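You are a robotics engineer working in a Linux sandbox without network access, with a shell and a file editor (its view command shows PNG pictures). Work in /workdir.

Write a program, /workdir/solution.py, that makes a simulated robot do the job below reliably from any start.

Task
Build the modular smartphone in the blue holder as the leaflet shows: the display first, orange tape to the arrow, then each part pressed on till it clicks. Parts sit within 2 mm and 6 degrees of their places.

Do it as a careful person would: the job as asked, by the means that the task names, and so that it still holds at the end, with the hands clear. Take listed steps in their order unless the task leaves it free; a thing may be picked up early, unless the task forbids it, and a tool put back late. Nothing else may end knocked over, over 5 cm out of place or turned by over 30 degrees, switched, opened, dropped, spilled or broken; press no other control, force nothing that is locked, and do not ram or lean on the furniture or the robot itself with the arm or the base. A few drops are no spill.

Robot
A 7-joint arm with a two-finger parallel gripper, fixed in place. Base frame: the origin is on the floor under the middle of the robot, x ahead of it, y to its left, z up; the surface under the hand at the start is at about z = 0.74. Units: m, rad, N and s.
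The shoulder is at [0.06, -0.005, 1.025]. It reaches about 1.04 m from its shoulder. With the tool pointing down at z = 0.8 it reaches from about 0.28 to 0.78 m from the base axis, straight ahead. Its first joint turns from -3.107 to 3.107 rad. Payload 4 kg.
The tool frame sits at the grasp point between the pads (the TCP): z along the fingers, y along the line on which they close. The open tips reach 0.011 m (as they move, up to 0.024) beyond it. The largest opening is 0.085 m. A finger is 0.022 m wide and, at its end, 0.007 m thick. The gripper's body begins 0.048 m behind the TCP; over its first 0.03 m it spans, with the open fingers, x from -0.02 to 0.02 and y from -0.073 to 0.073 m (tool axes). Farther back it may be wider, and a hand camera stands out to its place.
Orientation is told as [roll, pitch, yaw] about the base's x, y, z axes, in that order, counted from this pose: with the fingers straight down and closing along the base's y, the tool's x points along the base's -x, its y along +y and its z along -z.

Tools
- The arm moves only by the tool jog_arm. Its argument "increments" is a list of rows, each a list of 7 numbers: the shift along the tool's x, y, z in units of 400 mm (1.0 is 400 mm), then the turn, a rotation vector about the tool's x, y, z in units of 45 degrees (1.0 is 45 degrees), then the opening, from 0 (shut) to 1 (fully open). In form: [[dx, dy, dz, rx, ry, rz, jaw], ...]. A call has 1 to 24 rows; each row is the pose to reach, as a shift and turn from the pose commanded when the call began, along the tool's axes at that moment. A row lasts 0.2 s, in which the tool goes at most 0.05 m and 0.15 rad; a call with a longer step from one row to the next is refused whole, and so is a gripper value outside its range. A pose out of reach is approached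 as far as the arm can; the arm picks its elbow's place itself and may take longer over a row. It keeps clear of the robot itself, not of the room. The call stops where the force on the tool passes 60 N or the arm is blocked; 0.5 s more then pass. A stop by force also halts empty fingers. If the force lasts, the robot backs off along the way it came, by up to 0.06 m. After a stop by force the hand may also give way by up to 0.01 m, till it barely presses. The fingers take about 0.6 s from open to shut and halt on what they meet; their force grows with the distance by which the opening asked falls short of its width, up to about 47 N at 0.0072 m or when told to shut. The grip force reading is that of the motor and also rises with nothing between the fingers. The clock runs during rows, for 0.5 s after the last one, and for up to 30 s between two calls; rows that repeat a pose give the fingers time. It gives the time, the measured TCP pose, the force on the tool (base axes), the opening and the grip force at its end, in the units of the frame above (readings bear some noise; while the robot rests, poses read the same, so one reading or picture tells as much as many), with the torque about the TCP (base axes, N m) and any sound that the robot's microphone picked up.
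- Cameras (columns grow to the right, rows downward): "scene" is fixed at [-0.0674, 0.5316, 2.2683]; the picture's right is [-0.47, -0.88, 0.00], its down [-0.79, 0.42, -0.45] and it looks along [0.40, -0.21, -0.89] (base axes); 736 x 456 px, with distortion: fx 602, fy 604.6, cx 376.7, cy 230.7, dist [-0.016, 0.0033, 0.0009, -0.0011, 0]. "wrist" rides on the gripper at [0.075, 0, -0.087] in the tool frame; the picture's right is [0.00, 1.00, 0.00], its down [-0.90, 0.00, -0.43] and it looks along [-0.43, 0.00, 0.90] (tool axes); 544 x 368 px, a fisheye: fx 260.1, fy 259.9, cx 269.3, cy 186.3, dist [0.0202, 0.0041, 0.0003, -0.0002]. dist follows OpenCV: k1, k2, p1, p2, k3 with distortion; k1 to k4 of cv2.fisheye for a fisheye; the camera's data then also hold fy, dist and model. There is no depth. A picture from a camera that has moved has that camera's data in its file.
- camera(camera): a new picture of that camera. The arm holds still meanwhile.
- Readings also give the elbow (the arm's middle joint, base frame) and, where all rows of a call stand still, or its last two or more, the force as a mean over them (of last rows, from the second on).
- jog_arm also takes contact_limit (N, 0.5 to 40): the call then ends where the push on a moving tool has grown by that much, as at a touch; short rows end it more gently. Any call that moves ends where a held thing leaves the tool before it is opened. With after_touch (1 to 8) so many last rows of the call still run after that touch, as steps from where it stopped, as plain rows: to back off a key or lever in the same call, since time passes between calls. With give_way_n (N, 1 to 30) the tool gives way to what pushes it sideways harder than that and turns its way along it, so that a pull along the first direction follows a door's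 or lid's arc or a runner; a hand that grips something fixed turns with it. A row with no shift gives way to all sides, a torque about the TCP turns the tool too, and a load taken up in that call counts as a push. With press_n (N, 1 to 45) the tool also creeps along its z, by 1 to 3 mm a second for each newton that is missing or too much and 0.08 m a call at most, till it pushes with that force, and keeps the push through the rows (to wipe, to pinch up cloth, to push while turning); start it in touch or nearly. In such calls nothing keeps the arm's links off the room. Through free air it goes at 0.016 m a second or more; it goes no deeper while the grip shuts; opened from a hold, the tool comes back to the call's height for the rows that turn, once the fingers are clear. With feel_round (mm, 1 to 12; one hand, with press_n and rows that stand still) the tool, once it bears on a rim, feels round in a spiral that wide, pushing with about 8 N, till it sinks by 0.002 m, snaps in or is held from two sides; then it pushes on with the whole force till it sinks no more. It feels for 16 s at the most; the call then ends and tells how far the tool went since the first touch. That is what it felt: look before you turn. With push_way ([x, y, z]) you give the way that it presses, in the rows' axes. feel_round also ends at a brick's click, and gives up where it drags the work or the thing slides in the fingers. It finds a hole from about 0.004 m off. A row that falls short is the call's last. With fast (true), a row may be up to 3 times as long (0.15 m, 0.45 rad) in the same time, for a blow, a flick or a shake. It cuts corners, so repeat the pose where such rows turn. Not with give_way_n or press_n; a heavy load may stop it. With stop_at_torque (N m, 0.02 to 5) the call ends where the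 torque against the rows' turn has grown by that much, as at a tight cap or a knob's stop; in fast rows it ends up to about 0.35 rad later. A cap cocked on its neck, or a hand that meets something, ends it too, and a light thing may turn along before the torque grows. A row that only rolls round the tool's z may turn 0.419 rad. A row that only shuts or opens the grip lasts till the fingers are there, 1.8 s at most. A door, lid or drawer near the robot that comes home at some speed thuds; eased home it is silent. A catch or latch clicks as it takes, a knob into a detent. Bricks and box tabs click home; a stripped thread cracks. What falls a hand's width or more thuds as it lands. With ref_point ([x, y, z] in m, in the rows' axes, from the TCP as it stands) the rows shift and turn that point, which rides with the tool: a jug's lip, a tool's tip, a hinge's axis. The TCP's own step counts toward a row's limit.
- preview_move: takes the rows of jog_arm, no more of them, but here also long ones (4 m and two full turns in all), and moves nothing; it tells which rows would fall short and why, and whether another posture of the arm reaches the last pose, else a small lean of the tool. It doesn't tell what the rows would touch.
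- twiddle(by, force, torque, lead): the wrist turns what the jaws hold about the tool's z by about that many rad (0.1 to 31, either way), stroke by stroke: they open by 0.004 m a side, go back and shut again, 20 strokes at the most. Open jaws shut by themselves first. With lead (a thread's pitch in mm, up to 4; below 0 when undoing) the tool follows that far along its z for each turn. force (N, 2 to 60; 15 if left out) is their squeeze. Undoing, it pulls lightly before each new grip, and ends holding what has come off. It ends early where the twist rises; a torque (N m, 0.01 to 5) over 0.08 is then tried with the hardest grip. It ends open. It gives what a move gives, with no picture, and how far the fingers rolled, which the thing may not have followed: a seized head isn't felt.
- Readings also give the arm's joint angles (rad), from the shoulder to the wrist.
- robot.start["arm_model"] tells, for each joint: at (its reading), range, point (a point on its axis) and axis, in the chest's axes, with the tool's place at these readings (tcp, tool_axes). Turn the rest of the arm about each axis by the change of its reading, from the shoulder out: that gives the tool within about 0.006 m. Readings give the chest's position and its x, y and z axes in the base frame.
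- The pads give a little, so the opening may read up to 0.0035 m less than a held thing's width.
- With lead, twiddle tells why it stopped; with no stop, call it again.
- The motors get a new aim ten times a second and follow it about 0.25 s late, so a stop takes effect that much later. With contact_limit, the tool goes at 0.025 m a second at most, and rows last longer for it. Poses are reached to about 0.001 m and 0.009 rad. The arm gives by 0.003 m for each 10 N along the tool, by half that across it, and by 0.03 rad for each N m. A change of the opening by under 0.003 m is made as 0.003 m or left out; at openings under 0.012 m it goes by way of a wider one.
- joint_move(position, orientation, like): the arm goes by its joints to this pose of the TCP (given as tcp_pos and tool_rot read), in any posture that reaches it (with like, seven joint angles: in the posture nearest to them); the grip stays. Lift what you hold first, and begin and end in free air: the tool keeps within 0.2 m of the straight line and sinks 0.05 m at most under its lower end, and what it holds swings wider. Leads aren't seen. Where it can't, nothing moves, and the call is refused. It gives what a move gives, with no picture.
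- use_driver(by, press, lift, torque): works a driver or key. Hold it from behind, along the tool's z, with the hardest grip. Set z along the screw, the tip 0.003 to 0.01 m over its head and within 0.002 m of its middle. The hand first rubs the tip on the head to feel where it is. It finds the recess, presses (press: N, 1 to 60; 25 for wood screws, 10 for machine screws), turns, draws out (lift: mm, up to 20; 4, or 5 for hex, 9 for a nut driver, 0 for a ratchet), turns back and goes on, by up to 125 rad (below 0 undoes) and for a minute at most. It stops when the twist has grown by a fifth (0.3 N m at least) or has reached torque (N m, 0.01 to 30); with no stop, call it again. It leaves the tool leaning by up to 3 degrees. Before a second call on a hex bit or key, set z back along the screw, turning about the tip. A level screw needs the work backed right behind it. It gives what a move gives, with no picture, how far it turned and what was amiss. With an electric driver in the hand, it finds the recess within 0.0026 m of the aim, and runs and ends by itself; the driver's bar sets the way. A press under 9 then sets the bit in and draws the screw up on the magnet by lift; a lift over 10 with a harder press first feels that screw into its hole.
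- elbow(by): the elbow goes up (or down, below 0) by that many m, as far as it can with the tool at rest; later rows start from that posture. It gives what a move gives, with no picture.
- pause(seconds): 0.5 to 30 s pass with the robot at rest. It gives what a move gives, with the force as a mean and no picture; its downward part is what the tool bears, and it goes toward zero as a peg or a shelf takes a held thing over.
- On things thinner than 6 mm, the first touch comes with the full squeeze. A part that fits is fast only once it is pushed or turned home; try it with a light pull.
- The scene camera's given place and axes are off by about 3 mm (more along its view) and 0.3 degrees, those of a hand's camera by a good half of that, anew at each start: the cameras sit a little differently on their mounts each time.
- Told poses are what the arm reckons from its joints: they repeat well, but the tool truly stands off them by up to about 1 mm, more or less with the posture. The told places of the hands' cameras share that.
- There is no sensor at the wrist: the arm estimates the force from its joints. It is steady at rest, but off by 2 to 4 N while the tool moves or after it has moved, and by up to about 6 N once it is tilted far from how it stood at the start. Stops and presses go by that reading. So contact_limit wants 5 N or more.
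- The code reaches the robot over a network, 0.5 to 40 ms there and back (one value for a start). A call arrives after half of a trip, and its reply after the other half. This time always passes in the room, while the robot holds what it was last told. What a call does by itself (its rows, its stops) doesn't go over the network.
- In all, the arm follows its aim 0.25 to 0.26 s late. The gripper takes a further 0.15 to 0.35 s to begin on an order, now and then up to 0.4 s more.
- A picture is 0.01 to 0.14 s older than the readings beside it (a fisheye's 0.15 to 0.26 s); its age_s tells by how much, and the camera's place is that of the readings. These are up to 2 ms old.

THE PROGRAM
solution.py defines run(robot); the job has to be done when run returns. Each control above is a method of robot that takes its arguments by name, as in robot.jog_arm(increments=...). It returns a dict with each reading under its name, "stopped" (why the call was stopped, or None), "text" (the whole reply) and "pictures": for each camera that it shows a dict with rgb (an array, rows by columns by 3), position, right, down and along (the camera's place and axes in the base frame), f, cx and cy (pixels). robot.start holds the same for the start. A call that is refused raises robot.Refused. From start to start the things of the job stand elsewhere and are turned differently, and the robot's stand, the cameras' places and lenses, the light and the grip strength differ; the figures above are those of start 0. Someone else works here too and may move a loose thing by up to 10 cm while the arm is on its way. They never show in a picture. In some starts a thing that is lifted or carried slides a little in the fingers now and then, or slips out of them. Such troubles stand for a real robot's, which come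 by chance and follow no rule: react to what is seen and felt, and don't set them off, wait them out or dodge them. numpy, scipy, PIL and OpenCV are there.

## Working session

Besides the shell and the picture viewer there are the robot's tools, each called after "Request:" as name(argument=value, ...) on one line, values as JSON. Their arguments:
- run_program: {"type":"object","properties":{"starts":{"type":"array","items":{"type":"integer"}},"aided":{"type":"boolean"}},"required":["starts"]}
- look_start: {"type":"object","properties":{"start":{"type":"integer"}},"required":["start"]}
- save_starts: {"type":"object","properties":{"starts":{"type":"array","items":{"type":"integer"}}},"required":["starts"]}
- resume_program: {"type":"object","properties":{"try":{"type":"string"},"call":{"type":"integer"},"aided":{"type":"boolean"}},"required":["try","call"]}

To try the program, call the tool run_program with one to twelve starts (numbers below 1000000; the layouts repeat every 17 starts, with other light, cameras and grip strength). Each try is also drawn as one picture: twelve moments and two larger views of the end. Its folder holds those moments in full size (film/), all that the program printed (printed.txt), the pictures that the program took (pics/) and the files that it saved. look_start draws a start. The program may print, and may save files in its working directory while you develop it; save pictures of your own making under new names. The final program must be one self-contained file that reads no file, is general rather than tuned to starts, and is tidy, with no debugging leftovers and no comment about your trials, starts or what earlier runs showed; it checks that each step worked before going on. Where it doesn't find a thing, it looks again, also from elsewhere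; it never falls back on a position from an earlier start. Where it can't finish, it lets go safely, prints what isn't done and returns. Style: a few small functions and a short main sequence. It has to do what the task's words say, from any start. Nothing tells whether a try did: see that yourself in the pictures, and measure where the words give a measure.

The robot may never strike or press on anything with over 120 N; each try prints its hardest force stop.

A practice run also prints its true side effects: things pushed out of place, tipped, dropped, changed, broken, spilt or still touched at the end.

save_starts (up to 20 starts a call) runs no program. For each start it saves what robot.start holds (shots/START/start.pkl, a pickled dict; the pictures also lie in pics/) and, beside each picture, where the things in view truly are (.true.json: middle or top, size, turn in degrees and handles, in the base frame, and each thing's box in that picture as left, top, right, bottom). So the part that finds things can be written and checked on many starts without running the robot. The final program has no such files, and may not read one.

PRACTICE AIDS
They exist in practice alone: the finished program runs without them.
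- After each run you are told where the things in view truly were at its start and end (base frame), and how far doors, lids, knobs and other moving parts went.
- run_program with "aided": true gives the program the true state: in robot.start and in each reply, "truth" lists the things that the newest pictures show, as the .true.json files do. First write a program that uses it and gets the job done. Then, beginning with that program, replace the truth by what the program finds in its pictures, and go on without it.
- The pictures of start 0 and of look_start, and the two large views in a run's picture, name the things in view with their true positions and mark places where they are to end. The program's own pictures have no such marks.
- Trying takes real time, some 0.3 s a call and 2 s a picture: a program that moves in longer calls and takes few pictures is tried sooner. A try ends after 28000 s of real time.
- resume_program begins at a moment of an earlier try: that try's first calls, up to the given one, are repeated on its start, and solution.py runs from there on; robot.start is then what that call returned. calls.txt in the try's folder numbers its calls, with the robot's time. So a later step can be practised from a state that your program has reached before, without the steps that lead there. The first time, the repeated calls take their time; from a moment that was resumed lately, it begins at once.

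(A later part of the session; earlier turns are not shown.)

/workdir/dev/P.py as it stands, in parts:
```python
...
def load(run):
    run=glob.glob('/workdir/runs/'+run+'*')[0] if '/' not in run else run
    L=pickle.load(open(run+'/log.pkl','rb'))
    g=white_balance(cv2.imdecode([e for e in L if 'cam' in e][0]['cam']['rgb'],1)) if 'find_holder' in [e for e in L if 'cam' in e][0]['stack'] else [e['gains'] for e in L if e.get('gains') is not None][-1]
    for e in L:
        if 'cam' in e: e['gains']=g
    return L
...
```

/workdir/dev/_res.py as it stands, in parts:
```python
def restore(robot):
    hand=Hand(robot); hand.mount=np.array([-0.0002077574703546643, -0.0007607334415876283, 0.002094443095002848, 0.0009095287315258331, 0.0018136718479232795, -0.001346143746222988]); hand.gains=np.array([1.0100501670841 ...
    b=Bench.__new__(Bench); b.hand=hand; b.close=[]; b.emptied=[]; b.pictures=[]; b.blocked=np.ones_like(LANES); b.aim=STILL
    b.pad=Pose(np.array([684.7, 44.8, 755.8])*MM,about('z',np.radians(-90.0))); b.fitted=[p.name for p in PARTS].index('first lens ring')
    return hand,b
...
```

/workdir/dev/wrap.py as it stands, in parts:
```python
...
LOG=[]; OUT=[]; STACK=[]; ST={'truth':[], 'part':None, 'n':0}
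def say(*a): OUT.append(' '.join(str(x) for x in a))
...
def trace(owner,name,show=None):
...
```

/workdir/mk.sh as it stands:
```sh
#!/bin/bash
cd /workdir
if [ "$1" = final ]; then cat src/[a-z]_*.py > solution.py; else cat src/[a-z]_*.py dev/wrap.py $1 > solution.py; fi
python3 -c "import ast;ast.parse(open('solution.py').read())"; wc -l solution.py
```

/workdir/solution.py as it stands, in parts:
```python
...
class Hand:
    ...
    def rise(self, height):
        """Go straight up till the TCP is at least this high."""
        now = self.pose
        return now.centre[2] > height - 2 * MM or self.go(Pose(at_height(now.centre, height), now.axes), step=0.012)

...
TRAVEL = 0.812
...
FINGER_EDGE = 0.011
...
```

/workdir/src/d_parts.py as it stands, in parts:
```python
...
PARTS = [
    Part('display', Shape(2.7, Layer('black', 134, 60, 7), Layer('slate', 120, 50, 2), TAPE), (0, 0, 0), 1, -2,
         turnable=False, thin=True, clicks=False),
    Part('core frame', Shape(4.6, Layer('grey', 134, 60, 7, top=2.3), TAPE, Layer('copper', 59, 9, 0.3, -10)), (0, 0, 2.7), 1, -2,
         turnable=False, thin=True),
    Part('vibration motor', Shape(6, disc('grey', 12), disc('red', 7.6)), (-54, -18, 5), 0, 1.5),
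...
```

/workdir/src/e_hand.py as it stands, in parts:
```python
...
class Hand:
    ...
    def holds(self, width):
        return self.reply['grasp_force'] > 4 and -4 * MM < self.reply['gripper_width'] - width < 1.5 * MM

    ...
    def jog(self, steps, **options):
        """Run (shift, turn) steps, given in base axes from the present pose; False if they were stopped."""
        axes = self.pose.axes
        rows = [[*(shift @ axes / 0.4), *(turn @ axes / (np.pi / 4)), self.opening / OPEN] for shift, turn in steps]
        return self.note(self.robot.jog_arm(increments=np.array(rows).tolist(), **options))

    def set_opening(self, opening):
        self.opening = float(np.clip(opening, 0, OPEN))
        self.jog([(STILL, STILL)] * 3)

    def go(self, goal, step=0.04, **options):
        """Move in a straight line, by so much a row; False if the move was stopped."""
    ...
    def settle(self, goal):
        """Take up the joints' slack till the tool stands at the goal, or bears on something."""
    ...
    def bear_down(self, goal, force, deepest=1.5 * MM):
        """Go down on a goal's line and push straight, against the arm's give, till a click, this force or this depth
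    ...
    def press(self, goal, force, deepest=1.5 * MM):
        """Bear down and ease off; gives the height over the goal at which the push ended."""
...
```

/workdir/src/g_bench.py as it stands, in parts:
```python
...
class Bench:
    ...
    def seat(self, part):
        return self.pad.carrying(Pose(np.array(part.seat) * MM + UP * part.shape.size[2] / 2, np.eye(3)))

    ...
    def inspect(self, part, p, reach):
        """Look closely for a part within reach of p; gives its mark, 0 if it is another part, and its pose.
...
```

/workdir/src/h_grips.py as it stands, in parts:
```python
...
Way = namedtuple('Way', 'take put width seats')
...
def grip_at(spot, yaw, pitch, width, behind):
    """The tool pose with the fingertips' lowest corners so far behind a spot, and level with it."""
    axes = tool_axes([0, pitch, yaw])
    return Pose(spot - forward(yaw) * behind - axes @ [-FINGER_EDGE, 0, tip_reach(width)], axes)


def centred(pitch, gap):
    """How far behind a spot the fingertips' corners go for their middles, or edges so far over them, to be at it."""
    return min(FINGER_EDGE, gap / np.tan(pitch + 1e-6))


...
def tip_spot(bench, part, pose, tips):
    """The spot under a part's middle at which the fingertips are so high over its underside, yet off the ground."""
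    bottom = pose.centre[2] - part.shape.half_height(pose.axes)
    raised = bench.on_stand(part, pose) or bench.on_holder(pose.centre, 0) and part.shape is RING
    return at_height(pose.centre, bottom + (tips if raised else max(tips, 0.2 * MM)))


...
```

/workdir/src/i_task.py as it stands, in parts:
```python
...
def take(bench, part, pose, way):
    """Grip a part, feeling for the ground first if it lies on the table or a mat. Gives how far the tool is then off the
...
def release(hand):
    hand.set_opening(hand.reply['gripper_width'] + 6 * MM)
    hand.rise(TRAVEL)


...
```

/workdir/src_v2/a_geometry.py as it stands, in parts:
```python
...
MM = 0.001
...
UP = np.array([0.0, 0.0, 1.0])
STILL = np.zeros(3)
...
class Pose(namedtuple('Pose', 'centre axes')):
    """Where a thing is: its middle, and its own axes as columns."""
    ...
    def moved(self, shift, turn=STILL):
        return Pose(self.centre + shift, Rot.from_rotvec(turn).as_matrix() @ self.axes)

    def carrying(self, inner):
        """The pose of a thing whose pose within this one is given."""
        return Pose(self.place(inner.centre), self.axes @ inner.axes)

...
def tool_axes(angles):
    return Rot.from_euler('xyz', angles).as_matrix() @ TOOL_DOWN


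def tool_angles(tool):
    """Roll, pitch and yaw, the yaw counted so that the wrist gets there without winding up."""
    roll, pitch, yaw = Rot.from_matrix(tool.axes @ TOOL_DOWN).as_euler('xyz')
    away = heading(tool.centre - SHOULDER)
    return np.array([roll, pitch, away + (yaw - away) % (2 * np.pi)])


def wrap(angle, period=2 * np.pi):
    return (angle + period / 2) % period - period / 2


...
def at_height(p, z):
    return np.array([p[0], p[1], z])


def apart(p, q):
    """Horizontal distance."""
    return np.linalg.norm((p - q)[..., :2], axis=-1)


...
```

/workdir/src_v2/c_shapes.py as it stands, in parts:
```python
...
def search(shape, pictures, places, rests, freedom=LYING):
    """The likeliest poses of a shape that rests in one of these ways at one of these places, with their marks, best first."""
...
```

```bash
cd /workdir && cat runs/039_start53/trace.txt | tr -s ' ' | grep -v "take\|rival" | cut -c1-200
```

```text
SEE [0.702, -0.011, 0.777] -62.0 ring [-0.3 -0.2 1.8] bezel [-0.1 -0. 0. ]
 press F5 -> -0.7 | [0.1 0.2 -0.6]2 [0.2 0.2 -0.6]4 [0.2 0.2 -0.7]5 [0.2 0.1 -0.6]1
TRY 18 (0, 0)
SEE [0.687, -0.01, 0.777] -41.0 ring [ 0.5 -0.1 1.7] bezel [0.2 0.1 0. ]
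 press F6 -> 0.8 | [0.4 -0.2 0.8]4 [-0.5 -0.1 1. ]6 [-0.6 -0.1 0.8]8 [-0.4 -0. 1.2]0
 press F50 -> -0.3 | [-0.4 -0.1 -0.2]45 [-0.4 -0.1 -0.2]48 [-0.4 -0.2 -0.3]51 [0.2 -0. 1. ]3
SEE [0.686, -0.01, 0.777] -42.0 ring [ 0. -0. 1.7] bezel [ 0.3 0.2 -0. ]
 press F5 -> -1.1 | [-0.2 0.3 0.3]0 [-0.4 0.2 -0.5]0 [0. -0.1 -1.1]3 [-0.1 -0.2 -1. ]1
TRY 18 (0.3, 0.5)
SEE [0.686, -0.01, 0.777] -44.0 ring [0.1 0.6 1.7] bezel [ 0.3 0.2 -0. ]
 press F6 -> 0.9 | [0. -0.3 1. ]1 [0.2 -0.1 0.9]5 [0.2 -0.1 0.9]6 [-0.2 0.1 1.2]1
 press F50 -> -0.2 | [0. 0.2 -0.1]47 [0. 0.3 -0.1]50 [0.1 0.4 -0.2]53 [1. 0.1 1. ]3
SEE [0.687, -0.01, 0.777] -44.0 ring [0.3 0.7 2. ] bezel [0. 0.5 0.2]
 press F5 -> -0.2 | [0.6 -0.4 -0.2]3 [0.4 -0.4 -0.2]5 [0.4 -0.4 -0.2]7 [0.2 -0.4 0. ]0
TRY 17 (0, 0.7)
SEE [0.702, -0.01, 0.777] -47.0 ring [-17.7 -1. -7.7] bezel [0.1 0.4 0.1]
 press F6 -> 0.7 | [0.4 -0.1 0.8]5 [0.4 -0.1 0.7]6 [0.3 -0.1 0.7]7 [-0.4 0.1 1.2]0
 #201 press_home/press t=1405 snap [702.3 -10.3 801.5] [1.1, -3.1, 14.9]
 press F50 -> -0.6 | [0.3 0.1 0.4]10 [0.1 -0. -0.6]14 [0.1 -0. -0.6]14 [0.3 -0. -0.2]2
SEE [0.702, -0.01, 0.776] -47.0 ring [-0. 0.4 0.5] bezel [-0. 0.5 -0. ]
```

```bash
cd /workdir && sed -n '/^def _run/,/^_run=run/p' runs/032_start37/solution.py | head -40; cat runs/032_start37/trace.txt | tr -s ' ' | grep -v "rival" | cut -c1-160 | head -50; sed -n '/== first lens/,$p' runs/031_start32/trace.txt | tr -s ' ' | cut -c1-170 | head -24
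```

```text
def _run(robot):
    hand,b=restore(robot)
    part=PARTS[17]; seat=b.seat(part)
    def tr():
        hand.look(); T=[t for t in ST['truth'] if t['name']=='lens ring']
        t=min(T,key=lambda t:apart(np.array(t['centre']),seat.centre)); return t['centre'],t['yaw'],t['tilt']
    goal=grip_at(seat.centre+UP*2*MM,np.pi,0,0,FINGER_EDGE)
    hand.opening=0; hand.travel(Pose(at_height(goal.centre,0.815),goal.axes))
    say('start',tr())
    for force,sign in ((8,1),(20,-1),(45,1)):
        hand.go(goal.moved(UP*0.006),step=0.01); hand.settle(goal.moved(UP*0.004)); hand.press(goal,5)
        back=hand.bear_down(goal,force)
        for k in range(5):
            hand.jog([(STILL,UP*np.radians(sign*a)) for a in (2.5,5,7.5,10,10)])
            say(force,np.degrees(tool_angles(hand.pose)).round(1),(hand.pose.centre-goal.centre)*1e3,hand.reply['wrist_force'],hand.reply['ft_torque'],hand.snaps,tr())
            if hand.snaps: break
        hand.ease_off(*back); hand.rise(0.812)
        if hand.snaps: break
    say('end',tr())
start ([0.601, 0.039, 0.777], -13.0, 0)
 press F5 -> 1.2 | [0. 0.5 1.4]2 [-0.2 0.4 1.3]3 [0. 0.2 1.2]5 [-0.2 0.2 1.5]1
Traceback (most recent call last):
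 File "solution.py", line 1213, in run
 try: _run(Proxy(robot))
 ~~~~^^^^^^^^^^^^^^
 File "solution.py", line 1238, in _run
 say(force,np.degrees(tool_angles(hand.pose)).round(1),(hand.pose.centre-goal.centre)*1e3,hand.reply['wrist_force'],hand.reply['ft_torque'],hand.snaps,tr())
 ~~^^
 File "solution.py", line 1229, in tr
 t=min(T,key=lambda t:apart(np.array(t['centre']),seat.centre)); return t['centre'],t['yaw'],t['tilt']
ValueError: min() iterable argument is empty

== first lens ring #992 t=1158
 inspect #992 at [499. 229. 755.] -> 0.00 
 rival_mark 0.00
 inspect #1001 at [432. 488. 758.] -> 0.28 [436.4 492.8 755.1] y100.7 t21 
 rival_mark 0.00
 inspect #1010 at [461. 388. 758.] -> 0.16 [445.8 393.5 743.1] y12.6 t62 
 inspect #1019 at [387. -66. 786.] -> 0.00 
 rival_mark 0.00
 inspect #1028 at [502. 388. 756.] -> 0.16 [502.3 393.4 743.3] y-3.6 t63 
 rival_mark 0.00
 inspect #1037 at [622. 387. 760.] -> 0.23 [609. 394.6 735.1] y-3.5 t60 
 inspect #1046 at [623. 178. 754.] -> 0.00 
 survey 
 rival_mark 0.00
 inspect #1085 at [600. 391. 758.] -> 0.16 [624.1 393.6 743.6] y-2.1 t62 
 rival_mark 0.00
 inspect #1094 at [674. 391. 756.] -> 0.16 [671.4 389.7 742.1] y-0.5 t115 err [ 33.4 375.7 0.1] y64.5 (tilt 0)
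 rival_mark 0.00
 inspect #1103 at [481. 391. 757.] -> 0.15 [477. 392.7 741.3] y-106.6 t61 
 rival_mark 0.00
 inspect #1112 at [625. 391. 755.] -> 0.16 [619.7 393.3 743.7] y-129.7 t62 
 rival_mark 0.00
 inspect #1121 at [646. 391. 754.] -> 0.15 [647.5 393.3 743.8] y4.4 t63 err [ 9.5 379.3 1.8] y69.4 (tilt 0)
 survey 
```

```bash
cd /workdir && python - <<'E'
import glob,re,collections
D=collections.defaultdict(dict)
for d in sorted(glob.glob('runs/03[1-8]*')+glob.glob('runs/01[89]*')):
    try: T=open(d+'/trace.txt').read()
    except: continue
    part=None
    for l in T.split('\n'):
        if l.startswith('=='): part=l[3:l.index('#')].strip()
        m=re.search(r' snap .*\[[^\[]*, ([-\d.]+)\]$',l)
        if m and part: D[part][d[-2:]]=float(m.group(1))
S=sorted({s for v in D.values() for s in v})
print(' '*18,' '.join('%3s'%s for s in S))
for p,v in D.items(): print('%-18s'%p,' '.join('%3d'%v[s] if s in v else '  .' for s in S))
E
cat > dev/e16.py <<'E'
def _run(robot):
    hand,b=restore(robot)
    part=PARTS[17]; seat=b.seat(part); rng=np.random.default_rng(1)
    def tr():
        T=[t for t in LOG[-1].get('truth') or [] if t['name']=='lens ring']
        if not T: return None
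        t=min(T,key=lambda t:apart(np.array(t['centre']),seat.centre)); return t['centre'],t['yaw'],t['tilt']
    m,pose=b.inspect(part,seat.centre,0.01)
    g=grip_at(tip_spot(b,part,pose,0.7*MM),np.pi,0,0.0136,centred(0,0.5*MM)); way=Way(g,g,0.0136,True)
    off=take(b,part,pose,way); g=g.carrying(off).moved(at_height(seat.centre+[0,0.3*MM,0]-pose.centre,0))
    def st(tag): say(tag,(hand.pose.centre-g.centre)*1e3,np.degrees(tool_angles(hand.pose)),hand.reply['wrist_force'],'w%.1f'%(hand.reply['gripper_width']*1e3),hand.snaps,hand.pops,tr())
    for trial in range(4):
        hand.go(hand.pose.moved(UP*3*MM)); st('up')
        put=g.moved(np.r_[rng.normal(0,0.4,2),0]*MM,UP*rng.uniform(-0.3,0.3))
        hand.go(put.moved(UP*3*MM)); hand.settle(put.moved(UP*2*MM)); hand.press(put,5,deepest=MM); st('put')
        snaps=hand.snaps
        back=hand.bear_down(put,20); st('load')
        for k in range(12):
            s=1 if k%6<3 else -1
            hand.jog([(STILL,UP*s*np.radians(a)) for a in (3,6,9,12,15,15)],press_n=22); st('  tw')
            if hand.snaps>snaps: break
        hand.jog([(STILL,STILL)]*2,press_n=2); st('ease')
E
python dev/mkres.py 038_start53 954 dev/e16.py && ./mk.sh dev/_res.py
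```

```text
                    18  23  29  31  32  33  34  35  36  37  50  51  52  53
core frame          24  29  30  28  37  36  36  36  24  39  41  38  40  33
vibration motor      8   9  10  17  31  11  21   6  12  17  15   8  30   9
charging port       10  10  18  10  12  11  17  13  15   8  14  10  14   9
speaker             25  15  26  14  23  14  22  22  23  21  13  23  18  26
module bracket      11  14  14  11  11  17  17  16  11  16  15   8  14   7
logic board          .  22  36  29  29  29  32  24  34  37  27  28  24  22
SIM holder           .   .  10  12  10  10  12   7  11  17  15   9  14  12
radio shield         .   .  16  18   7  29  12  11  11  28  14   5  10  16
processor shield     .   .  15   8  15  11   6  12   6  22   5   6  13  12
earpiece             .   .  16   7  16   7  12  12  11  12  10  14  14   9
zoom camera          .   .  28   .  13   .  34  12  28  11  10  13  10  16
wide camera          .   .  15   .  10   .   8   7   4   3  16  11  10   8
battery              .   .  16   .  17   .  26  17  22  16  17  15  12   9
charging coil        .   .  23   .  15   .  26  12  23  22  26  23  20   7
back shell           .   .  28   .  33   .  29  34  34  29  31  35  32  32
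camera bezel         .   .  30   .  21   .  24  16  28  17  31  27  15  21
first lens ring      .   .   .   .  26   .  22   .   .   .   .   .   9   .
second lens ring     .   .   .   .   .   .   .   .   .   .   .   .  12   .
1348 solution.py
```

Request:
resume_program(try="038_start53", call=954, aided=true)

```text
start 53: the program ran to its end; ended at 1313 s after 111 calls; force stops 0; side effects: mp bezel is still touched; mp lens0 is still touched; picture: runs/040_start53/film.png
truly, at the start (base frame, m): display module middle [0.557, 0.301, 0.753], turned -90.0 degrees; core frame middle [0.652, 0.3, 0.754], turned -90.0 degrees; speaker module middle [0.527, -0.106, 0.755], turned -90.0 degrees; charging port module middle [0.526, -0.158, 0.755], turned -90.0 degrees; vibration motor middle [0.526, -0.21, 0.755], turned -90.0 degrees; module bracket middle [0.701, -0.263, 0.754], turned -90.0 degrees; logic board middle [0.556, 0.187, 0.753], turned -90.0 degrees; processor shield middle [0.526, -0.262, 0.754], turned -90.0 degrees; sim holder middle [0.581, -0.158, 0.754], turned -90.0 degrees; wide camera middle [0.581, -0.21, 0.754], turned -90.0 degrees; zoom camera middle [0.581, -0.262, 0.754], turned -90.0 degrees; earpiece module middle [0.637, -0.106, 0.754], turned -90.0 degrees; slim battery middle [0.651, 0.186, 0.755], turned -90.0 degrees; charging coil middle [0.746, 0.186, 0.754], turned -90.0 degrees; teal back shell middle [0.747, 0.3, 0.755], turned -90.0 degrees; camera bezel middle [0.701, -0.185, 0.754], turned -90.0 degrees
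truly, at the end (base frame, m): display module middle [0.685, 0.045, 0.757], turned -90.0 degrees; core frame middle [0.685, 0.045, 0.761], turned -90.0 degrees; teal back shell middle [0.685, 0.045, 0.766], turned -90.0 degrees; camera bezel middle [0.694, -0.01, 0.773], turned -90.0 degrees; lens ring middle [0.703, -0.011, 0.777], turned -66.0 degrees; module parts board middle [0.621, -0.184, 0.748], turned -90.0 degrees; phone leaflet middle [0.928, 0.101, 0.873], turned -91.0 degrees; housing parts board middle [0.651, 0.26, 0.749], turned -90.0 degrees; spares board middle [0.66, -0.425, 0.749], turned -90.0 degrees
calls 111 snaps 2 pops 2 last None real 233 cpu 3
```

```bash
cd /workdir && cat runs/040_start53/trace.txt | tr -s ' ' | grep -v "rival" | cut -c1-160 | head -90
```

```text
 inspect #0 at [702. -11. 776.] -> 0.60 [701.3 -10.9 777.7] y90.4 t0 err [-0.7 0.1 0.7] y-27.6 (tilt 0)
 take True e [0.4 0.5 0. ] w 13.7 F 38
up [-0.4 -0. 3.1] [ 0.1 0.3 180.3] [1.1, -0.4, -1.3] w13.7 0 0 ([0.702, -0.01, 0.78], -62.0, 0)
 press F5 -> -0.3 | [0.5 0.1 -0.3]3 [0.3 -0. -0.3]4 [0.3 0.1 -0.3]7 [-0. 0.1 -0.1]0
put [ 0.1 0.4 -0.1] [ 0.3 -0.2 167.7] [1.2, -0.7, 0.2] w13.7 0 0 ([0.702, -0.01, 0.777], -74.0, 1)
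load [ 0.5 0.2 -0.4] [ 0. 0.1 167.8] [1.4, -1.0, 21.7] w13.7 0 0 ([0.703, -0.01, 0.777], -74.0, 1)
 tw [ 0.2 0.4 -1. ] [ 0.2 0.1 182.7] [0.7, -0.4, 20.3] w13.7 0 0 ([0.703, -0.01, 0.777], -62.0, 1)
 tw [ 0.3 0.6 -1.1] [ 0. 0. 197.6] [0.3, 0.0, 22.3] w13.7 0 0 ([0.703, -0.01, 0.777], -48.0, 1)
 tw [ 0.4 1. -2.4] [ -0.1 -0.1 212.5] [1.4, 0.3, 20.7] w13.7 0 0 ([0.702, -0.01, 0.777], -38.0, 6)
 #43 t=1229 snap [703.1 -9.5 797.6] [1.0, -2.2, 22.5]
 tw [ 0.5 0.5 -3.4] [ -0.1 -0.1 197.8] [1.0, -2.2, 22.5] w13.7 1 0 ([0.702, -0.01, 0.776], -51.0, 1)
ease [ 0. 0.5 -3.2] [ -0.2 -0.4 197.7] [5.8, -1.6, 6.4] w13.7 1 0 ([0.702, -0.01, 0.776], -51.0, 1)
up [-0.2 0.6 -3.2] [ -0.2 -0.3 197.7] [8.8, -1.6, 1.7] w13.7 1 0 ([0.701, -0.01, 0.776], -51.0, 1)
 press F5 -> -2.5 | [-0.2 -0.1 0.4]0 [-0.2 -0.1 0.3]3 [-0.1 0. -2.5]1 [0. 0. -2.5]0
put [-0.5 0.4 -2.5] [ 0. -0.2 177.2] [3.0, -2.6, 0.4] w13.7 1 0 ([0.702, -0.01, 0.776], -60.0, 1)
load [-0.5 0.4 -2.5] [ 0. -0.2 177.2] [3.0, -2.6, 0.4] w13.7 1 0 ([0.702, -0.01, 0.776], -60.0, 1)
 tw [ 0.3 0.6 -3.8] [ -0.1 0.2 191.6] [-6.9, -3.8, 22.3] w13.1 1 0 ([0.702, -0.01, 0.776], -50.0, 1)
 tw [ 0.8 1.1 -3.8] [ 0.1 0.3 206.8] [-7.8, -1.6, 22.1] w13.7 1 0 ([0.702, -0.01, 0.776], -40.0, 1)
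 tw [ 1.9 2.2 -3.5] [ -0.2 0.4 221.7] [-4.5, 0.6, 21.7] w13.7 1 0 ([0.702, -0.01, 0.776], -35.0, 1)
 tw [ 2.3 1.7 -3.5] [ 0. 0.3 207. ] [-5.0, -0.4, 22.9] w13.7 1 0 ([0.702, -0.01, 0.776], -50.0, 1)
 tw [ 3.5 1.3 -3.7] [ 0.1 0.3 192.1] [-3.2, -1.7, 21.4] w13.7 1 0 ([0.702, -0.01, 0.776], -56.0, 1)
 tw [ 4.3 0.3 -3.6] [ 0.2 0.6 177.5] [0.3, -4.6, 22.7] w13.7 1 0 ([0.702, -0.01, 0.776], -62.0, 1)
 tw [ 4.2 1.3 -3.7] [ 0.1 0.4 191.9] [-2.1, -3.6, 22.6] w13.7 1 0 ([0.702, -0.01, 0.776], -48.0, 1)
 tw [ 4. 2.7 -3.7] [ 0.1 0.9 206.7] [-0.5, -0.2, 20.6] w13.1 1 0 ([0.702, -0.01, 0.776], -37.0, 1)
 tw [ 4.5 4.4 -3.5] [ -0.2 0.5 221.6] [-2.7, 1.3, 23.1] w13.7 1 0 ([0.702, -0.01, 0.776], -31.0, 1)
 tw [ 4.7 3. -3.7] [ 0.2 1. 207.2] [0.7, -0.1, 20.9] w13.7 1 0 ([0.702, -0.01, 0.776], -45.0, 1)
 tw [ 5.2 1.7 -3.7] [ 0.1 0.6 192.3] [0.7, -2.4, 23.1] w13.7 1 0 ([0.702, -0.01, 0.776], -56.0, 1)
 tw [ 5.3 0.1 -3.8] [ 0.1 0.7 177.4] [0.3, -3.8, 21.4] w13.1 1 0 ([0.702, -0.01, 0.776], -62.0, 0)
ease [ 4.6 -0. -3.5] [ 0.2 0.7 177.2] [5.7, -3.3, 6.8] w13.7 1 0 ([0.702, -0.01, 0.776], -62.0, 0)
up [ 4.6 -0. -3.4] [ 0.2 0.6 177.2] [6.4, -3.4, 2.7] w13.7 1 0 ([0.701, -0.01, 0.776], -62.0, 1)
 #70 t=1264 pop [704.1 -9.3 803.6] [10.1, -2.0, 1.8]
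 press F5 -> 2.1 | [1.2 0.3 3. ]6 [1.4 0.1 2.6]7 [1.6 0. 2.1]9 [1.1 0.1 2.9]6
put [0.9 0.4 2.9] [ -0.2 0.3 181.6] [20.7, -2.3, 6.4] w13.7 1 1 ([0.698, -0.01, 0.782], -54.0, 8)
 #84 t=1277 pop [703.6 -10. 797.5] [23.9, -0.6, 12.1]
load [ 1. -0. -3.5] [ -0.3 0.6 181.9] [23.9, -0.6, 12.1] w13.7 1 2 ([0.701, -0.01, 0.776], -53.0, 1)
 #85 t=1279 snap [702.3 -9.7 797.5] [18.4, -1.4, 22.5]
 tw [-0.3 0.3 -3.5] [ -0.5 0.5 196.4] [18.4, -1.4, 22.5] w13.7 2 2 ([0.701, -0.01, 0.776], -50.0, 2)
ease [-0.5 0.5 -2.6] [ -0.5 0.4 196.5] [23.2, -0.1, 6.3] w13.7 2 2 ([0.701, -0.01, 0.777], -50.0, 2)
up [-2.2 0.3 0.1] [ -0.6 0.2 196.5] [19.7, -1.8, 8.3] w13.7 2 2 ([0.7, -0.01, 0.78], -50.0, 5)
 press F5 -> -1.1 | [-0.5 -0.5 0.3]0 [0.1 0.2 -1.1]0 [0.1 0.2 -1. ]0
put [ 0.2 0.2 -1. ] [ -0.1 -0.1 181.5] [2.2, -1.9, 0.6] w13.1 2 2 ([0.702, -0.01, 0.779], -65.0, 7)
load [ 0.3 -0.1 -2.4] [ -0.1 0. 181.5] [0.3, -0.8, 3.8] w13.1 2 2 ([0.702, -0.01, 0.778], -65.0, 6)
 tw [ 1.8 0.5 -3.6] [ 0.1 0.4 196.3] [-5.9, -1.6, 22.6] w13.7 2 2 ([0.703, -0.01, 0.777], -51.0, 3)
 tw [ 1.9 0.8 -3.6] [ -0.3 0.3 211.2] [-6.3, -0.5, 20.9] w13.7 2 2 ([0.703, -0.01, 0.777], -36.0, 2)
 tw [ 1.8 1.8 -2.5] [ -0.2 0.3 226.1] [-4.9, 1.4, 22.5] w13.7 2 2 ([0.704, -0.009, 0.778], -21.0, 2)
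 tw [ 1.3 -0.4 -2.6] [ -0.3 -0.1 211.6] [-5.7, 1.7, 21.2] w13.7 2 2 ([0.703, -0.011, 0.778], -36.0, 3)
 tw [ 1.6 -0. -3.7] [ -0.3 0.3 196.9] [-6.1, -0.5, 20.5] w13.7 2 2 ([0.703, -0.011, 0.777], -50.0, 2)
 tw [ 1.7 -0.2 -3.8] [ -0.1 0.6 181.5] [-4.5, -1.1, 20.7] w13.1 2 2 ([0.703, -0.011, 0.777], -65.0, 2)
 tw [ 1.8 0.5 -3.8] [ -0.1 0.4 196.3] [-3.8, -1.0, 20.7] w13.1 2 2 ([0.703, -0.01, 0.777], -51.0, 2)
 tw [ 2. 1. -3.8] [ -0.3 0.1 211.4] [-5.5, -1.0, 22.1] w13.1 2 2 ([0.703, -0.01, 0.777], -36.0, 2)
 tw [ 1.8 1.7 -2.7] [ -0.5 0.3 226.1] [-5.9, -1.1, 24.1] w13.1 2 2 ([0.703, -0.009, 0.778], -21.0, 2)
 tw [ 1.7 -0.3 -2.6] [ -0.3 -0.1 211.7] [-6.1, -1.6, 21.5] w13.1 2 2 ([0.703, -0.011, 0.778], -35.0, 2)
 tw [ 1.8 -0.5 -3.6] [ -0.4 0.3 196.5] [-6.7, -2.4, 20.9] w13.1 2 2 ([0.703, -0.011, 0.777], -51.0, 2)
 tw [ 1.9 -0.6 -3.6] [ -0.3 0.6 181.9] [-5.7, -2.1, 23.5] w13.1 2 2 ([0.703, -0.011, 0.777], -65.0, 2)
ease [ 1.4 -0.5 -3.4] [ -0.1 0.1 181.4] [-0.5, -0.8, 6.5] w13.1 2 2 ([0.703, -0.011, 0.777], -66.0, 2)
```

```bash
cd /workdir && cat > dev/e17.py <<'E'
def _run(robot):
    hand,b=restore(robot)
    part=PARTS[17]; seat=b.seat(part); rng=np.random.default_rng(2)
    def tr():
        T=[t for t in LOG[-1].get('truth') or [] if t['name']=='lens ring']
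        t=min(T,key=lambda t:apart(np.array(t['centre']),seat.centre)); return t['centre'],t['yaw'],t['tilt']
    m,pose=b.inspect(part,seat.centre,0.01)
    g=grip_at(tip_spot(b,part,pose,0.3*MM),np.pi,0,0.0136,centred(0,0.5*MM)); way=Way(g,g,0.0136,True)
    off=take(b,part,pose,way); g=g.carrying(off).moved(at_height(seat.centre+[0,0.4*MM,0]-pose.centre,0))
    hand.go(hand.pose.moved(UP*3*MM))
    def trial(dx,dy,yaw):
        now=hand.pose
        put=Pose(g.centre+np.array([dx,dy,0])*MM,tool_axes([0,0,tool_angles(now)[2]+np.radians(-45.5+yaw-tr()[1])]))
        hand.go(put.moved(UP*2*MM)); hand.settle(put.moved(UP*1.5*MM))
        n0=ST['n']; s0=hand.snaps; k=len(OUT)
        hand.press(put,19,deepest=2.5*MM); del OUT[k:]
        off=np.mean(hand.offsets,0)
        L=[e for e in LOG if e['n']>n0 and e['wrist_force'][2]>7]
        ok=hand.snaps>s0
        say('HIT ' if ok else 'miss',tr()[1:],' '.join('%s%d'%((np.array(e['tcp_pos'])+off-g.centre)*1e3,e['wrist_force'][2]) for e in L[:5]).replace('[ ','['))
        if ok:
            here=hand.pose; hand.set_opening(0.0196)
            hand.go(Pose(at_height(here.centre,g.centre[2]-1.3*MM),here.axes)); 
            hand.set_opening(0.0056); say('   regrip',(hand.pose.centre-g.centre)*1e3,hand.reply['wrist_force'],tr())
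            for k in range(8):
                hand.jog([(UP*1.0*MM,STILL)]*2)
                if hand.clicks==0: break
            say('   pulled',(hand.pose.centre-g.centre)*1e3,hand.reply['wrist_force'],tr(),hand.snaps,hand.pops)
        return ok
    for k in range(36):
        if hand.clicks: break
        dx,dy=rng.uniform(-0.8,0.8,2)*(k>1); trial(dx,dy,0 if k<24 else 20)
        if not hand.holds(0.0136): break
    release(hand)
E
python dev/mkres.py 038_start53 954 dev/e17.py && ./mk.sh dev/_res.py
```

```text
1360 solution.py
```

Request:
resume_program(try="038_start53", call=954, aided=true)

```text
start 53: the program ran to its end; ended at 1277 s after 95 calls; force stops 0; side effects: none; picture: runs/041_start53/film.png
truly, at the start (base frame, m): display module middle [0.557, 0.301, 0.753], turned -90.0 degrees; core frame middle [0.652, 0.3, 0.754], turned -90.0 degrees; speaker module middle [0.527, -0.106, 0.755], turned -90.0 degrees; charging port module middle [0.526, -0.158, 0.755], turned -90.0 degrees; vibration motor middle [0.526, -0.21, 0.755], turned -90.0 degrees; module bracket middle [0.701, -0.263, 0.754], turned -90.0 degrees; logic board middle [0.556, 0.187, 0.753], turned -90.0 degrees; processor shield middle [0.526, -0.262, 0.754], turned -90.0 degrees; sim holder middle [0.581, -0.158, 0.754], turned -90.0 degrees; wide camera middle [0.581, -0.21, 0.754], turned -90.0 degrees; zoom camera middle [0.581, -0.262, 0.754], turned -90.0 degrees; earpiece module middle [0.637, -0.106, 0.754], turned -90.0 degrees; slim battery middle [0.651, 0.186, 0.755], turned -90.0 degrees; charging coil middle [0.746, 0.186, 0.754], turned -90.0 degrees; teal back shell middle [0.747, 0.3, 0.755], turned -90.0 degrees; camera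 bezel middle [0.701, -0.185, 0.754], turned -90.0 degrees
truly, at the end (base frame, m): display module middle [0.685, 0.043, 0.76], turned -90.0 degrees; core frame middle [0.685, 0.043, 0.763], turned -90.0 degrees; zoom camera middle [0.687, -0.012, 0.77], turned -89.0 degrees; teal back shell middle [0.685, 0.043, 0.769], turned -90.0 degrees; camera bezel middle [0.695, -0.011, 0.777], turned -90.0 degrees; lens ring middle [0.703, -0.011, 0.781], turned -45.0 degrees; module parts board middle [0.621, -0.184, 0.748], turned -90.0 degrees; phone leaflet middle [0.928, 0.101, 0.873], turned -91.0 degrees; housing parts board middle [0.651, 0.26, 0.749], turned -90.0 degrees; spares board middle [0.66, -0.425, 0.749], turned -90.0 degrees
calls 95 snaps 1 pops 0 last None real 148 cpu 3
```

```bash
cd /workdir && cat runs/041_start53/trace.txt | tr -s ' ' | grep -v "rival" | cut -c1-160 | head -90
```

```text
 inspect #0 at [702. -11. 776.] -> 0.60 [701.4 -10.8 777.8] y163.4 t0 err [-0.6 0.2 0.8] y45.4 (tilt 0)
 take True e [ 0.5 0.7 -0.1] w 13.1 F 37
miss (-46.0, 2) [0.5 0.1 -0.6]7 [0.4 0.1 -0.6]9 [0.5 -0. -0.6]11 [0.6 -0. -0.7]14 [0.5 -0. -0.7]15
miss (-46.0, 5) [0.5 0.1 -1.1]7 [0.6 0.1 -1.2]9 [0.5 0.1 -1.2]12 [0.4 0.1 -1.2]14 [0.4 0.1 -1.3]15
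miss (-46.0, 0) [-0.3 0.2 -0.8]8 [-0.3 0.2 -1.4]10 [-0.3 0.2 -1.4]13 [-0.2 0.2 -1.4]16 [-0.2 0.2 -1.5]17
miss (-46.0, 1) [-0.5 -0.4 -1.5]9 [-0.4 -0.4 -1.6]12 [-0.5 -0.4 -1.7]13 [-0.3 -0.5 -1.7]15 [-0.4 -0.5 -1.8]18
HIT (-45.0, 1) [-0.3 -0.2 -1.8]7 [-0.4 -0. -1.9]8 [-0.4 -0.2 -2.8]10 [-0.4 -0.1 -2.8]10
 regrip [-0.6 0.1 -1.3] [1.7, -0.7, -0.1] ([0.702, -0.011, 0.776], -46.0, 0)
 pulled [-0.1 -0. 5.9] [2.8, -0.8, -1.5] ([0.702, -0.011, 0.784], -46.0, 0) 1 0
```

```bash
cd /workdir && cat > dev/t51.py <<'E'
import glob,pickle
for d in sorted(glob.glob('/workdir/runs/0[123]*')):
    try: L=pickle.load(open(d+'/log.pkl','rb'))
    except: continue
    for nm,key in (('vibration motor','vibration motor'),('lens ring','lens ring')):
        first=True
        for i,e in enumerate(L):
            if e.get('part') and key in e['part'] and 'snap' in str(e.get('heard')):
                T=[t for q in L[i:i+400] for t in (q.get('truth') or []) if t['name']==nm and abs(t['centre'][0]-e['tcp_pos'][0])+abs(t['centre'][1]-e['tcp_pos'][1])<0.012][:1]
                D=[t for q in L[i:i+400] for t in (q.get('truth') or []) if t['name']=='core frame'][:1]
                print(d[-11:],nm,e['stack'][-2],e['wrist_force'][2],[t['yaw'] for t in T+D])
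E
python dev/t51.py
```

```text
Traceback (most recent call last):
  File "/workdir/dev/t51.py", line 8, in <module>
    if e.get('part') and key in e['part'] and 'snap' in str(e.get('heard')):
       ^^^^^
AttributeError: 'tuple' object has no attribute 'get'
```

```bash
cd /workdir && sed -i "s/    for nm,key in/    if not L or not isinstance(L[0],dict): continue\n    for nm,key in/" dev/t51.py && python dev/t51.py
```

```text
017_start18 vibration motor install 19.0 [-175.0, -90.0]
019_start18 vibration motor put_in 8.9 [-51.0, -90.0]
019_start23 vibration motor put_in 9.8 [-120.0, -90.0]
019_start29 vibration motor put_in 10.7 [-115.0, -90.0]
019_start31 vibration motor put_in 17.7 [-78.0, -90.0]
031_start32 vibration motor press_home 31.2 [-118.0, -90.0]
031_start32 lens ring put_in 26.5 [4.0, -90.0]
031_start33 vibration motor put_in 11.1 [-85.0, -90.0]
031_start34 vibration motor put_in 21.3 [-60.0, -90.0]
031_start34 lens ring press_home 22.4 [2.0, -90.0]
031_start35 vibration motor put_in 6.3 [-52.0, -90.0]
031_start36 vibration motor put_in 12.3 [-120.0, -90.0]
031_start37 vibration motor put_in 17.1 [-59.0, -90.0]
038_start50 vibration motor put_in 15.9 [-49.0, -90.0]
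038_start51 vibration motor press_home 8.5 [-96.0, -90.0]
038_start52 vibration motor press_home 30.6 [-88.0, -90.0]
038_start52 lens ring press_home 9.8 [-90.0]
038_start52 lens ring press_home 12.8 [-90.0]
038_start53 vibration motor put_in 1.4 [-98.0, -90.0]
038_start53 vibration motor press_home 9.6 [-97.0, -90.0]
```

```bash
cd /workdir && cat > dev/t52.py <<'E'
import glob,pickle,numpy as np,collections
for d in sorted(glob.glob('/workdir/runs/038*')+glob.glob('/workdir/runs/031*')):
    L=pickle.load(open(d+'/log.pkl','rb')); R=[]
    for i,e in enumerate(L):
        if e.get('part') and 'ring' in e['part'] and e['stack'][-1:]==('carry',) and L[i-1]['stack'][-1:]!=('carry',):
            T=[t for t in (e.get('truth') or []) if t['name']=='lens ring' and abs(t['centre'][0]-e['tcp_pos'][0])+abs(t['centre'][1]-e['tcp_pos'][1])<0.012][:1]
            if T:
                rel=(T[0]['yaw']-np.degrees(e['tool_rot'][2])+22.5)%45-22.5
                R.append((round(rel),round(np.mean([q['gripper_width'] for q in L[i:i+5]])*1e3,1)))
    print(d[-11:],sorted(R))
W=collections.Counter(round(e['gripper_width']*1e3,1) for e in L if 'gripper_width' in e and 0.008<e['gripper_width']<0.02)
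print(sorted(W.items()))
E
python dev/t52.py
```

```text
031_start32 [(-22, np.float64(13.7)), (-20, np.float64(13.3)), (-19, np.float64(13.3)), (-9, np.float64(13.3)), (-8, np.float64(13.7)), (-8, np.float64(13.7)), (-1, np.float64(13.7)), (1, np.float64(13.7)), (4, np.float64(13.7)), (4, np.float64(13.7)), (7, np.float64(13.7)), (10, np.float64(13.3)), (12, np.float64(13.7)), (14, np.float64(13.7)), (15, np.float64(13.7))]
031_start33 []
031_start34 [(3, np.float64(13.6))]
031_start35 [(-19, np.float64(13.3)), (-17, np.float64(13.3)), (2, np.float64(13.3)), (3, np.float64(13.3))]
031_start36 []
031_start37 [(-22, np.float64(13.6)), (-18, np.float64(13.6)), (-17, np.float64(13.6)), (-13, np.float64(13.6)), (-12, np.float64(13.2)), (-12, np.float64(13.6)), (-12, np.float64(13.6)), (-10, np.float64(13.2)), (-10, np.float64(13.2)), (-10, np.float64(13.5)), (-9, np.float64(13.2)), (-9, np.float64(13.2)), (-7, np.float64(13.6)), (-5, np.float64(13.6))]
038_start50 [(-20, np.float64(13.7)), (-19, np.float64(13.7)), (-17, np.float64(13.7)), (-12, np.float64(13.7)), (-10, np.float64(13.3)), (-4, np.float64(13.7)), (-3, np.float64(13.7)), (5, np.float64(13.7)), (10, np.float64(13.7)), (11, np.float64(13.7)), (18, np.float64(13.3)), (18, np.float64(13.7)), (19, np.float64(13.3))]
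038_start51 [(-21, np.float64(13.6)), (-20, np.float64(13.6)), (-20, np.float64(13.6)), (-13, np.float64(13.6)), (-12, np.float64(13.6)), (-8, np.float64(13.6)), (-6, np.float64(13.6)), (-5, np.float64(13.6)), (3, np.float64(13.6)), (5, np.float64(13.6)), (6, np.float64(13.6)), (10, np.float64(13.6)), (13, np.float64(13.6)), (16, np.float64(13.6)), (17, np.float64(13.3)), (18, np.float64(13.3))]
038_start52 []
038_start53 [(-18, np.float64(13.1)), (-17, np.float64(13.1)), (-15, np.float64(13.7)), (-12, np.float64(13.7)), (-10, np.float64(13.7)), (-8, np.float64(13.7)), (-5, np.float64(13.7)), (1, np.float64(13.7)), (2, np.float64(13.7)), (6, np.float64(13.7)), (9, np.float64(13.1)), (11, np.float64(13.7)), (14, np.float64(13.7)), (18, np.float64(13.7)), (18, np.float64(13.7)), (22, np.float64(13.7))]
[(12.0, 143), (13.1, 38), (13.7, 187), (16.0, 46), (16.7, 16), (17.7, 4), (18.1, 26), (19.2, 15), (19.6, 19), (19.9, 32)]
```

```bash
cd /workdir && cat > dev/ringlib.py <<'E'
class RingLab:
    def __init__(s,robot,k=17):
        s.hand,s.b=restore(robot); s.part=PARTS[k]; s.seat=s.b.seat(s.part); s.centre=s.seat.centre+[-0.1*MM,0.4*MM,0]
    def tr(s):
        T=[t for t in LOG[-1].get('truth') or [] if t['name']=='lens ring']
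        if not T: return None,0,None
        t=min(T,key=lambda t:apart(np.array(t['centre']),s.seat.centre)); return t['centre'],t['yaw'],t['tilt']
    def grip(s,tips=0.3,yaw=np.pi):
        hand,b,part=s.hand,s.b,s.part
        m,pose=b.inspect(part,s.seat.centre,0.01); OUT.pop()
        say('seen',(pose.centre-s.centre)*1e3,s.tr())
        g=grip_at(tip_spot(b,part,pose,tips*MM),yaw,0,0.0136,centred(0,0.5*MM)); way=Way(g,g,0.0136,True)
        off=take(b,part,pose,way); s.g=g.carrying(off).moved(at_height(s.centre-pose.centre,0))
        hand.go(hand.pose.moved(UP*3*MM))
    def aim(s,dx,dy,yaw):
        hand=s.hand
        put=Pose(s.g.centre+np.array([dx,dy,0])*MM,tool_axes([0,0,tool_angles(hand.pose)[2]+wrap(np.radians(-45.5+yaw-s.tr()[1]),np.pi/4)]))
        hand.go(put.moved(UP*2*MM)); hand.settle(put.moved(UP*1.5*MM)); return put
    def st(s,tag):
        hand=s.hand; say(tag,(hand.pose.centre-s.g.centre)*1e3,np.degrees(tool_angles(hand.pose)),hand.reply['wrist_force'],'w%.1f'%(hand.reply['gripper_width']*1e3),hand.snaps,s.tr())
E
cat dev/ringlib.py > dev/e18.py; cat >> dev/e18.py <<'E'
def _run(robot):
    r=RingLab(robot); hand=r.hand
    for dx,dy,yaw in [(0.5,0.3,20),(-0.3,0.3,12),(0.5,0.3,0),(-0.5,-0.3,0)]:
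        r.grip(); put=r.aim(dx,dy,yaw); r.st('aim')
        hand.press(put,4,deepest=MM); r.st('touch')
        t=hand.reply['time_s']; hand.jog([(STILL,STILL)]*3,press_n=20,feel_round=1.5); r.st('felt'); say(hand.reply['time_s']-t,hand.reply['text'][:400].replace('\n',' | '))
        hand.jog([(STILL,STILL)]*2,press_n=2); r.st('ease')
        release(hand)
        if hand.snaps: break
E
python dev/mkres.py 038_start53 954 dev/e18.py && ./mk.sh dev/_res.py
```

```text
1355 solution.py
```

Request:
resume_program(try="038_start53", call=954, aided=true)

```text
start 53: the program ran to its end; ended at 1378 s after 119 calls; force stops 0; side effects: none; picture: runs/042_start53/film.png
truly, at the start (base frame, m): display module middle [0.557, 0.301, 0.753], turned -90.0 degrees; core frame middle [0.652, 0.3, 0.754], turned -90.0 degrees; speaker module middle [0.527, -0.106, 0.755], turned -90.0 degrees; charging port module middle [0.526, -0.158, 0.755], turned -90.0 degrees; vibration motor middle [0.526, -0.21, 0.755], turned -90.0 degrees; module bracket middle [0.701, -0.263, 0.754], turned -90.0 degrees; logic board middle [0.556, 0.187, 0.753], turned -90.0 degrees; processor shield middle [0.526, -0.262, 0.754], turned -90.0 degrees; sim holder middle [0.581, -0.158, 0.754], turned -90.0 degrees; wide camera middle [0.581, -0.21, 0.754], turned -90.0 degrees; zoom camera middle [0.581, -0.262, 0.754], turned -90.0 degrees; earpiece module middle [0.637, -0.106, 0.754], turned -90.0 degrees; slim battery middle [0.651, 0.186, 0.755], turned -90.0 degrees; charging coil middle [0.746, 0.186, 0.754], turned -90.0 degrees; teal back shell middle [0.747, 0.3, 0.755], turned -90.0 degrees; camera bezel middle [0.701, -0.185, 0.754], turned -90.0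 degrees
truly, at the end (base frame, m): display module middle [0.685, 0.045, 0.757], turned -90.0 degrees; core frame middle [0.685, 0.045, 0.761], turned -90.0 degrees; zoom camera middle [0.686, -0.011, 0.766], turned -90.0 degrees; teal back shell middle [0.685, 0.045, 0.766], turned -90.0 degrees; camera bezel middle [0.694, -0.01, 0.773], turned -91.0 degrees; lens ring middle [0.702, -0.01, 0.777], turned -92.0 degrees; module parts board middle [0.621, -0.184, 0.748], turned -90.0 degrees; phone leaflet middle [0.928, 0.101, 0.873], turned -91.0 degrees; housing parts board middle [0.651, 0.26, 0.749], turned -90.0 degrees; spares board middle [0.66, -0.425, 0.749], turned -90.0 degrees
calls 119 snaps 0 pops 0 last None real 296 cpu 11
```

```bash
cd /workdir && cat runs/042_start53/trace.txt | tr -s ' ' | grep -v "rival" | cut -c1-420 | head -90
```

```text
seen [-0.3 -0.6 1.9] ([0.702, -0.011, 0.777], -62.0, 0)
 take True e [-0.1 -0. 0.2] w 13.7 F 37
aim [ 0.6 -0. 1.8] [ -0.1 -0.2 171.9] [0.1, -1.4, -0.1] w13.7 0 ([0.703, -0.01, 0.779], -70.0, 0)
 press F4 -> -0.2 | [0.2 -0.2 -0.2]1 [0.1 -0.2 -0.2]3 [0.2 -0.3 -0.2]6 [-0. 0.1 0. ]0
touch [0.5 0.4 0. ] [ -0.2 -0.4 171.8] [-0.5, -1.7, -0.2] w13.7 0 ([0.703, -0.01, 0.777], -70.0, 1)
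felt [ 0.6 0.4 -0.3] [ 0. 0. 172.] [0.7, -3.0, 10.6] w13.7 0 ([0.703, -0.01, 0.777], -70.0, 0)
17.09999999999991 time_s: 1229.6 | tcp_pos: [0.7026, -0.0095, 0.8004] | tool_rot: [0.0, 0.0, 3.002] | wrist_force: [0.7, -3.0, 10.6] | mean force: [-0.9, -1.51, 7.53] | ft_torque: [0.09, 0.22, 0.01] | gripper_width: 0.0137 | grasp_force: 36.9 | joint angles: [0.099, 1.028, 0.284, 1.002, -0.267, 1.145, 0.023] | elbow: [0.42, 0.0299, 1.2411] | joints allow a turn about the tool's z of: [3.316, -3.491] | the tool went s
ease [-0. 0.7 -0.2] [ -0.1 0. 171.6] [2.1, -2.5, 3.6] w13.7 0 ([0.702, -0.009, 0.777], -71.0, 1)
seen [0.3 0.5 1.8] ([0.702, -0.01, 0.777], -72.0, 0)
 take True e [ 0.2 0.3 -0. ] w 13.7 F 37
aim [-0.3 0.1 1.2] [ 0.1 0.1 173.5] [2.7, -0.5, -1.0] w13.7 0 ([0.702, -0.01, 0.779], -79.0, 0)
 press F4 -> -0.3 | [0.4 0.2 -0.1]0 [0.8 0.1 -0.3]3 [0.3 0.3 -0.2]1
touch [-0. 0.6 -0.2] [ 0.2 0.1 173.5] [1.6, -1.3, 1.0] w13.7 0 ([0.702, -0.01, 0.777], -79.0, 0)
felt [ 0.4 0.7 -0.4] [ -0.1 0.2 173.4] [-1.1, -1.1, 10.7] w13.7 0 ([0.703, -0.009, 0.777], -79.0, 0)
17.09999999999991 time_s: 1274.0 | tcp_pos: [0.7027, -0.0092, 0.7999] | tool_rot: [-0.002, 0.003, 3.026] | wrist_force: [-1.1, -1.1, 10.7] | mean force: [0.82, -1.14, 7.78] | ft_torque: [-0.08, 0.23, 0.11] | gripper_width: 0.0137 | grasp_force: 37.1 | joint angles: [0.091, 1.023, 0.26, 1.005, -0.246, 1.136, 0.037] | elbow: [0.4192, 0.0269, 1.2419] | joints allow a turn about the tool's z of: [3.491, -3.491] | the too
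ease [ 0.2 0.8 -0.3] [ -0.1 0.2 173.4] [2.2, -1.8, 3.4] w13.7 0 ([0.702, -0.009, 0.777], -79.0, 0)
seen [0.4 0.4 1.9] ([0.702, -0.01, 0.777], -76.0, 0)
 take True e [-0.3 0.2 0.3] w 13.7 F 37
aim [0.4 0.3 1.8] [ 0.1 0. 165.4] [2.9, -1.2, -0.6] w13.7 0 ([0.701, -0.01, 0.779], -91.0, 0)
 press F4 -> -0.2 | [-0.1 -0. 0.1]0 [0.2 0.1 -0.1]2 [0.4 0.1 -0.2]4 [0.8 0.3 -0.4]1
touch [ 1.3 0.6 -0.4] [ 0.1 0.1 165.4] [1.1, -0.5, 1.8] w13.7 0 ([0.702, -0.01, 0.777], -91.0, 0)
felt [ 1.1 0.8 -0.5] [ 0.1 0.7 165.6] [2.2, -4.2, 8.5] w13.7 0 ([0.702, -0.009, 0.777], -91.0, 0)
17.100000000000136 time_s: 1323.9 | tcp_pos: [0.7028, -0.0091, 0.8003] | tool_rot: [0.001, 0.012, 2.89] | wrist_force: [2.2, -4.2, 8.5] | mean force: [0.86, -1.55, 7.64] | ft_torque: [0.25, 0.03, 0.11] | gripper_width: 0.0137 | grasp_force: 37.9 | joint angles: [0.101, 1.018, 0.274, 1.021, -0.255, 1.121, -0.094] | elbow: [0.418, 0.0298, 1.2439] | joints allow a turn about the tool's z of: [3.316, -3.665] | the tool w
ease [ 0.8 1. -0.4] [ 0. 0.6 165. ] [3.0, -3.4, 3.1] w13.7 0 ([0.702, -0.009, 0.777], -91.0, 0)
seen [-0.2 0.5 1.9] ([0.702, -0.01, 0.777], -92.0, 0)
 take True e [-0. -0.5 -0.3] w 13.7 F 37
aim [-0.5 0. 1.1] [ -0.1 -0.1 181.5] [1.8, 0.0, 0.4] w13.7 0 ([0.701, -0.01, 0.778], -90.0, 0)
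 press F4 -> -0.2 | [0.2 0.3 0. ]2 [0.1 -0.1 -0.1]3 [0. -0.2 -0.2]6 [-0.2 -0.1 0. ]2
touch [-0.7 -0.4 0. ] [ -0.1 -0.1 181.5] [1.9, 0.2, 2.5] w13.7 0 ([0.701, -0.011, 0.777], -90.0, 0)
felt [-0.3 -0.5 -0.3] [ -0.2 0.4 181.6] [4.0, -1.7, 6.9] w13.7 0 ([0.702, -0.011, 0.777], -90.0, 0)
17.200000000000045 time_s: 1373.7 | tcp_pos: [0.7018, -0.0104, 0.7999] | tool_rot: [-0.004, 0.007, -3.114] | wrist_force: [4.0, -1.7, 6.9] | mean force: [1.2, -0.57, 7.64] | ft_torque: [0.29, -0.01, 0.12] | gripper_width: 0.0137 | grasp_force: 37.0 | joint angles: [0.051, 1.014, 0.169, 1.016, -0.164, 1.115, 0.14] | elbow: [0.418, 0.0129, 1.2459] | joints allow a turn about the tool's z of: [3.491, -3.316] | the tool 
ease [-0.4 -0.3 -0.2] [ -0.1 0.3 181.6] [4.4, -2.4, 3.4] w13.7 0 ([0.702, -0.011, 0.777], -90.0, 0)
```

```bash
cd /workdir && grep -n "opening" runs/033_start37/solution.py | tail -4; cat dev/ringlib.py > dev/e19.py; cat >> dev/e19.py <<'E'
def _run(robot):
    r=RingLab(robot); hand,b=r.hand,r.b
    def see():
        m,pose=b.inspect(r.part,r.seat.centre,0.01); OUT.pop(); say('seen',(pose.centre-r.centre)*1e3,r.tr()); return pose
    for opening,force in [(0.008,8),(0.008,25),(0,25)]:
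        pose=see()
        r.g=goal=grip_at(at_height(pose.centre,r.seat.centre[2]+3.2*MM),np.pi,0,opening,FINGER_EDGE)
        hand.set_opening(opening); hand.go(goal.moved(UP*0.006),step=0.01); hand.settle(goal.moved(UP*0.003))
        hand.bear_down(goal,force,deepest=3*MM); r.st('load %s %s'%(opening,force))
        for k in range(2):
            hand.jog([(STILL,UP*np.radians(a)) for a in (3,6,9,12,15,15)],press_n=force); r.st('  tw')
        for k in range(4):
            hand.jog([(np.array([0,a,0])*MM,STILL) for a in (0.2,0.4,0.6,0.6)],press_n=force); r.st('  y')
        hand.jog([(STILL,STILL)]*2,press_n=1); r.st('ease')
        hand.rise(TRAVEL)
        if hand.snaps: break
        pose=see()
        r.grip(); put=r.aim(0,0,-15); hand.press(put,4,deepest=MM); release(hand)
E
python dev/mkres.py 038_start53 954 dev/e19.py && ./mk.sh dev/_res.py
```

```text
1051:    hand.set_opening(hand.reply['gripper_width'] + 6 * MM)
1061:    hand.opening = 0
1220:    hand=Hand(robot); hand.mount=np.array([8.3778022154086e-05, -0.0005613159050529471, -0.0038654382810190666, 0.0009080019542330596, -0.001557353061605944, -0.003669100727059592]); hand.gains=np.array([1.0100501670841677, 1.0, 0.9999999999999997]); hand.offsets=[np.array([-0.0007920891953964469, 0.00019869175266681535, 6.026277685653366e-05])]*30; hand.opening=0.019200000000000002
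1232:    hand.opening=0; hand.travel(Pose(at_height(goal.centre,0.815),goal.axes))
1364 solution.py
```

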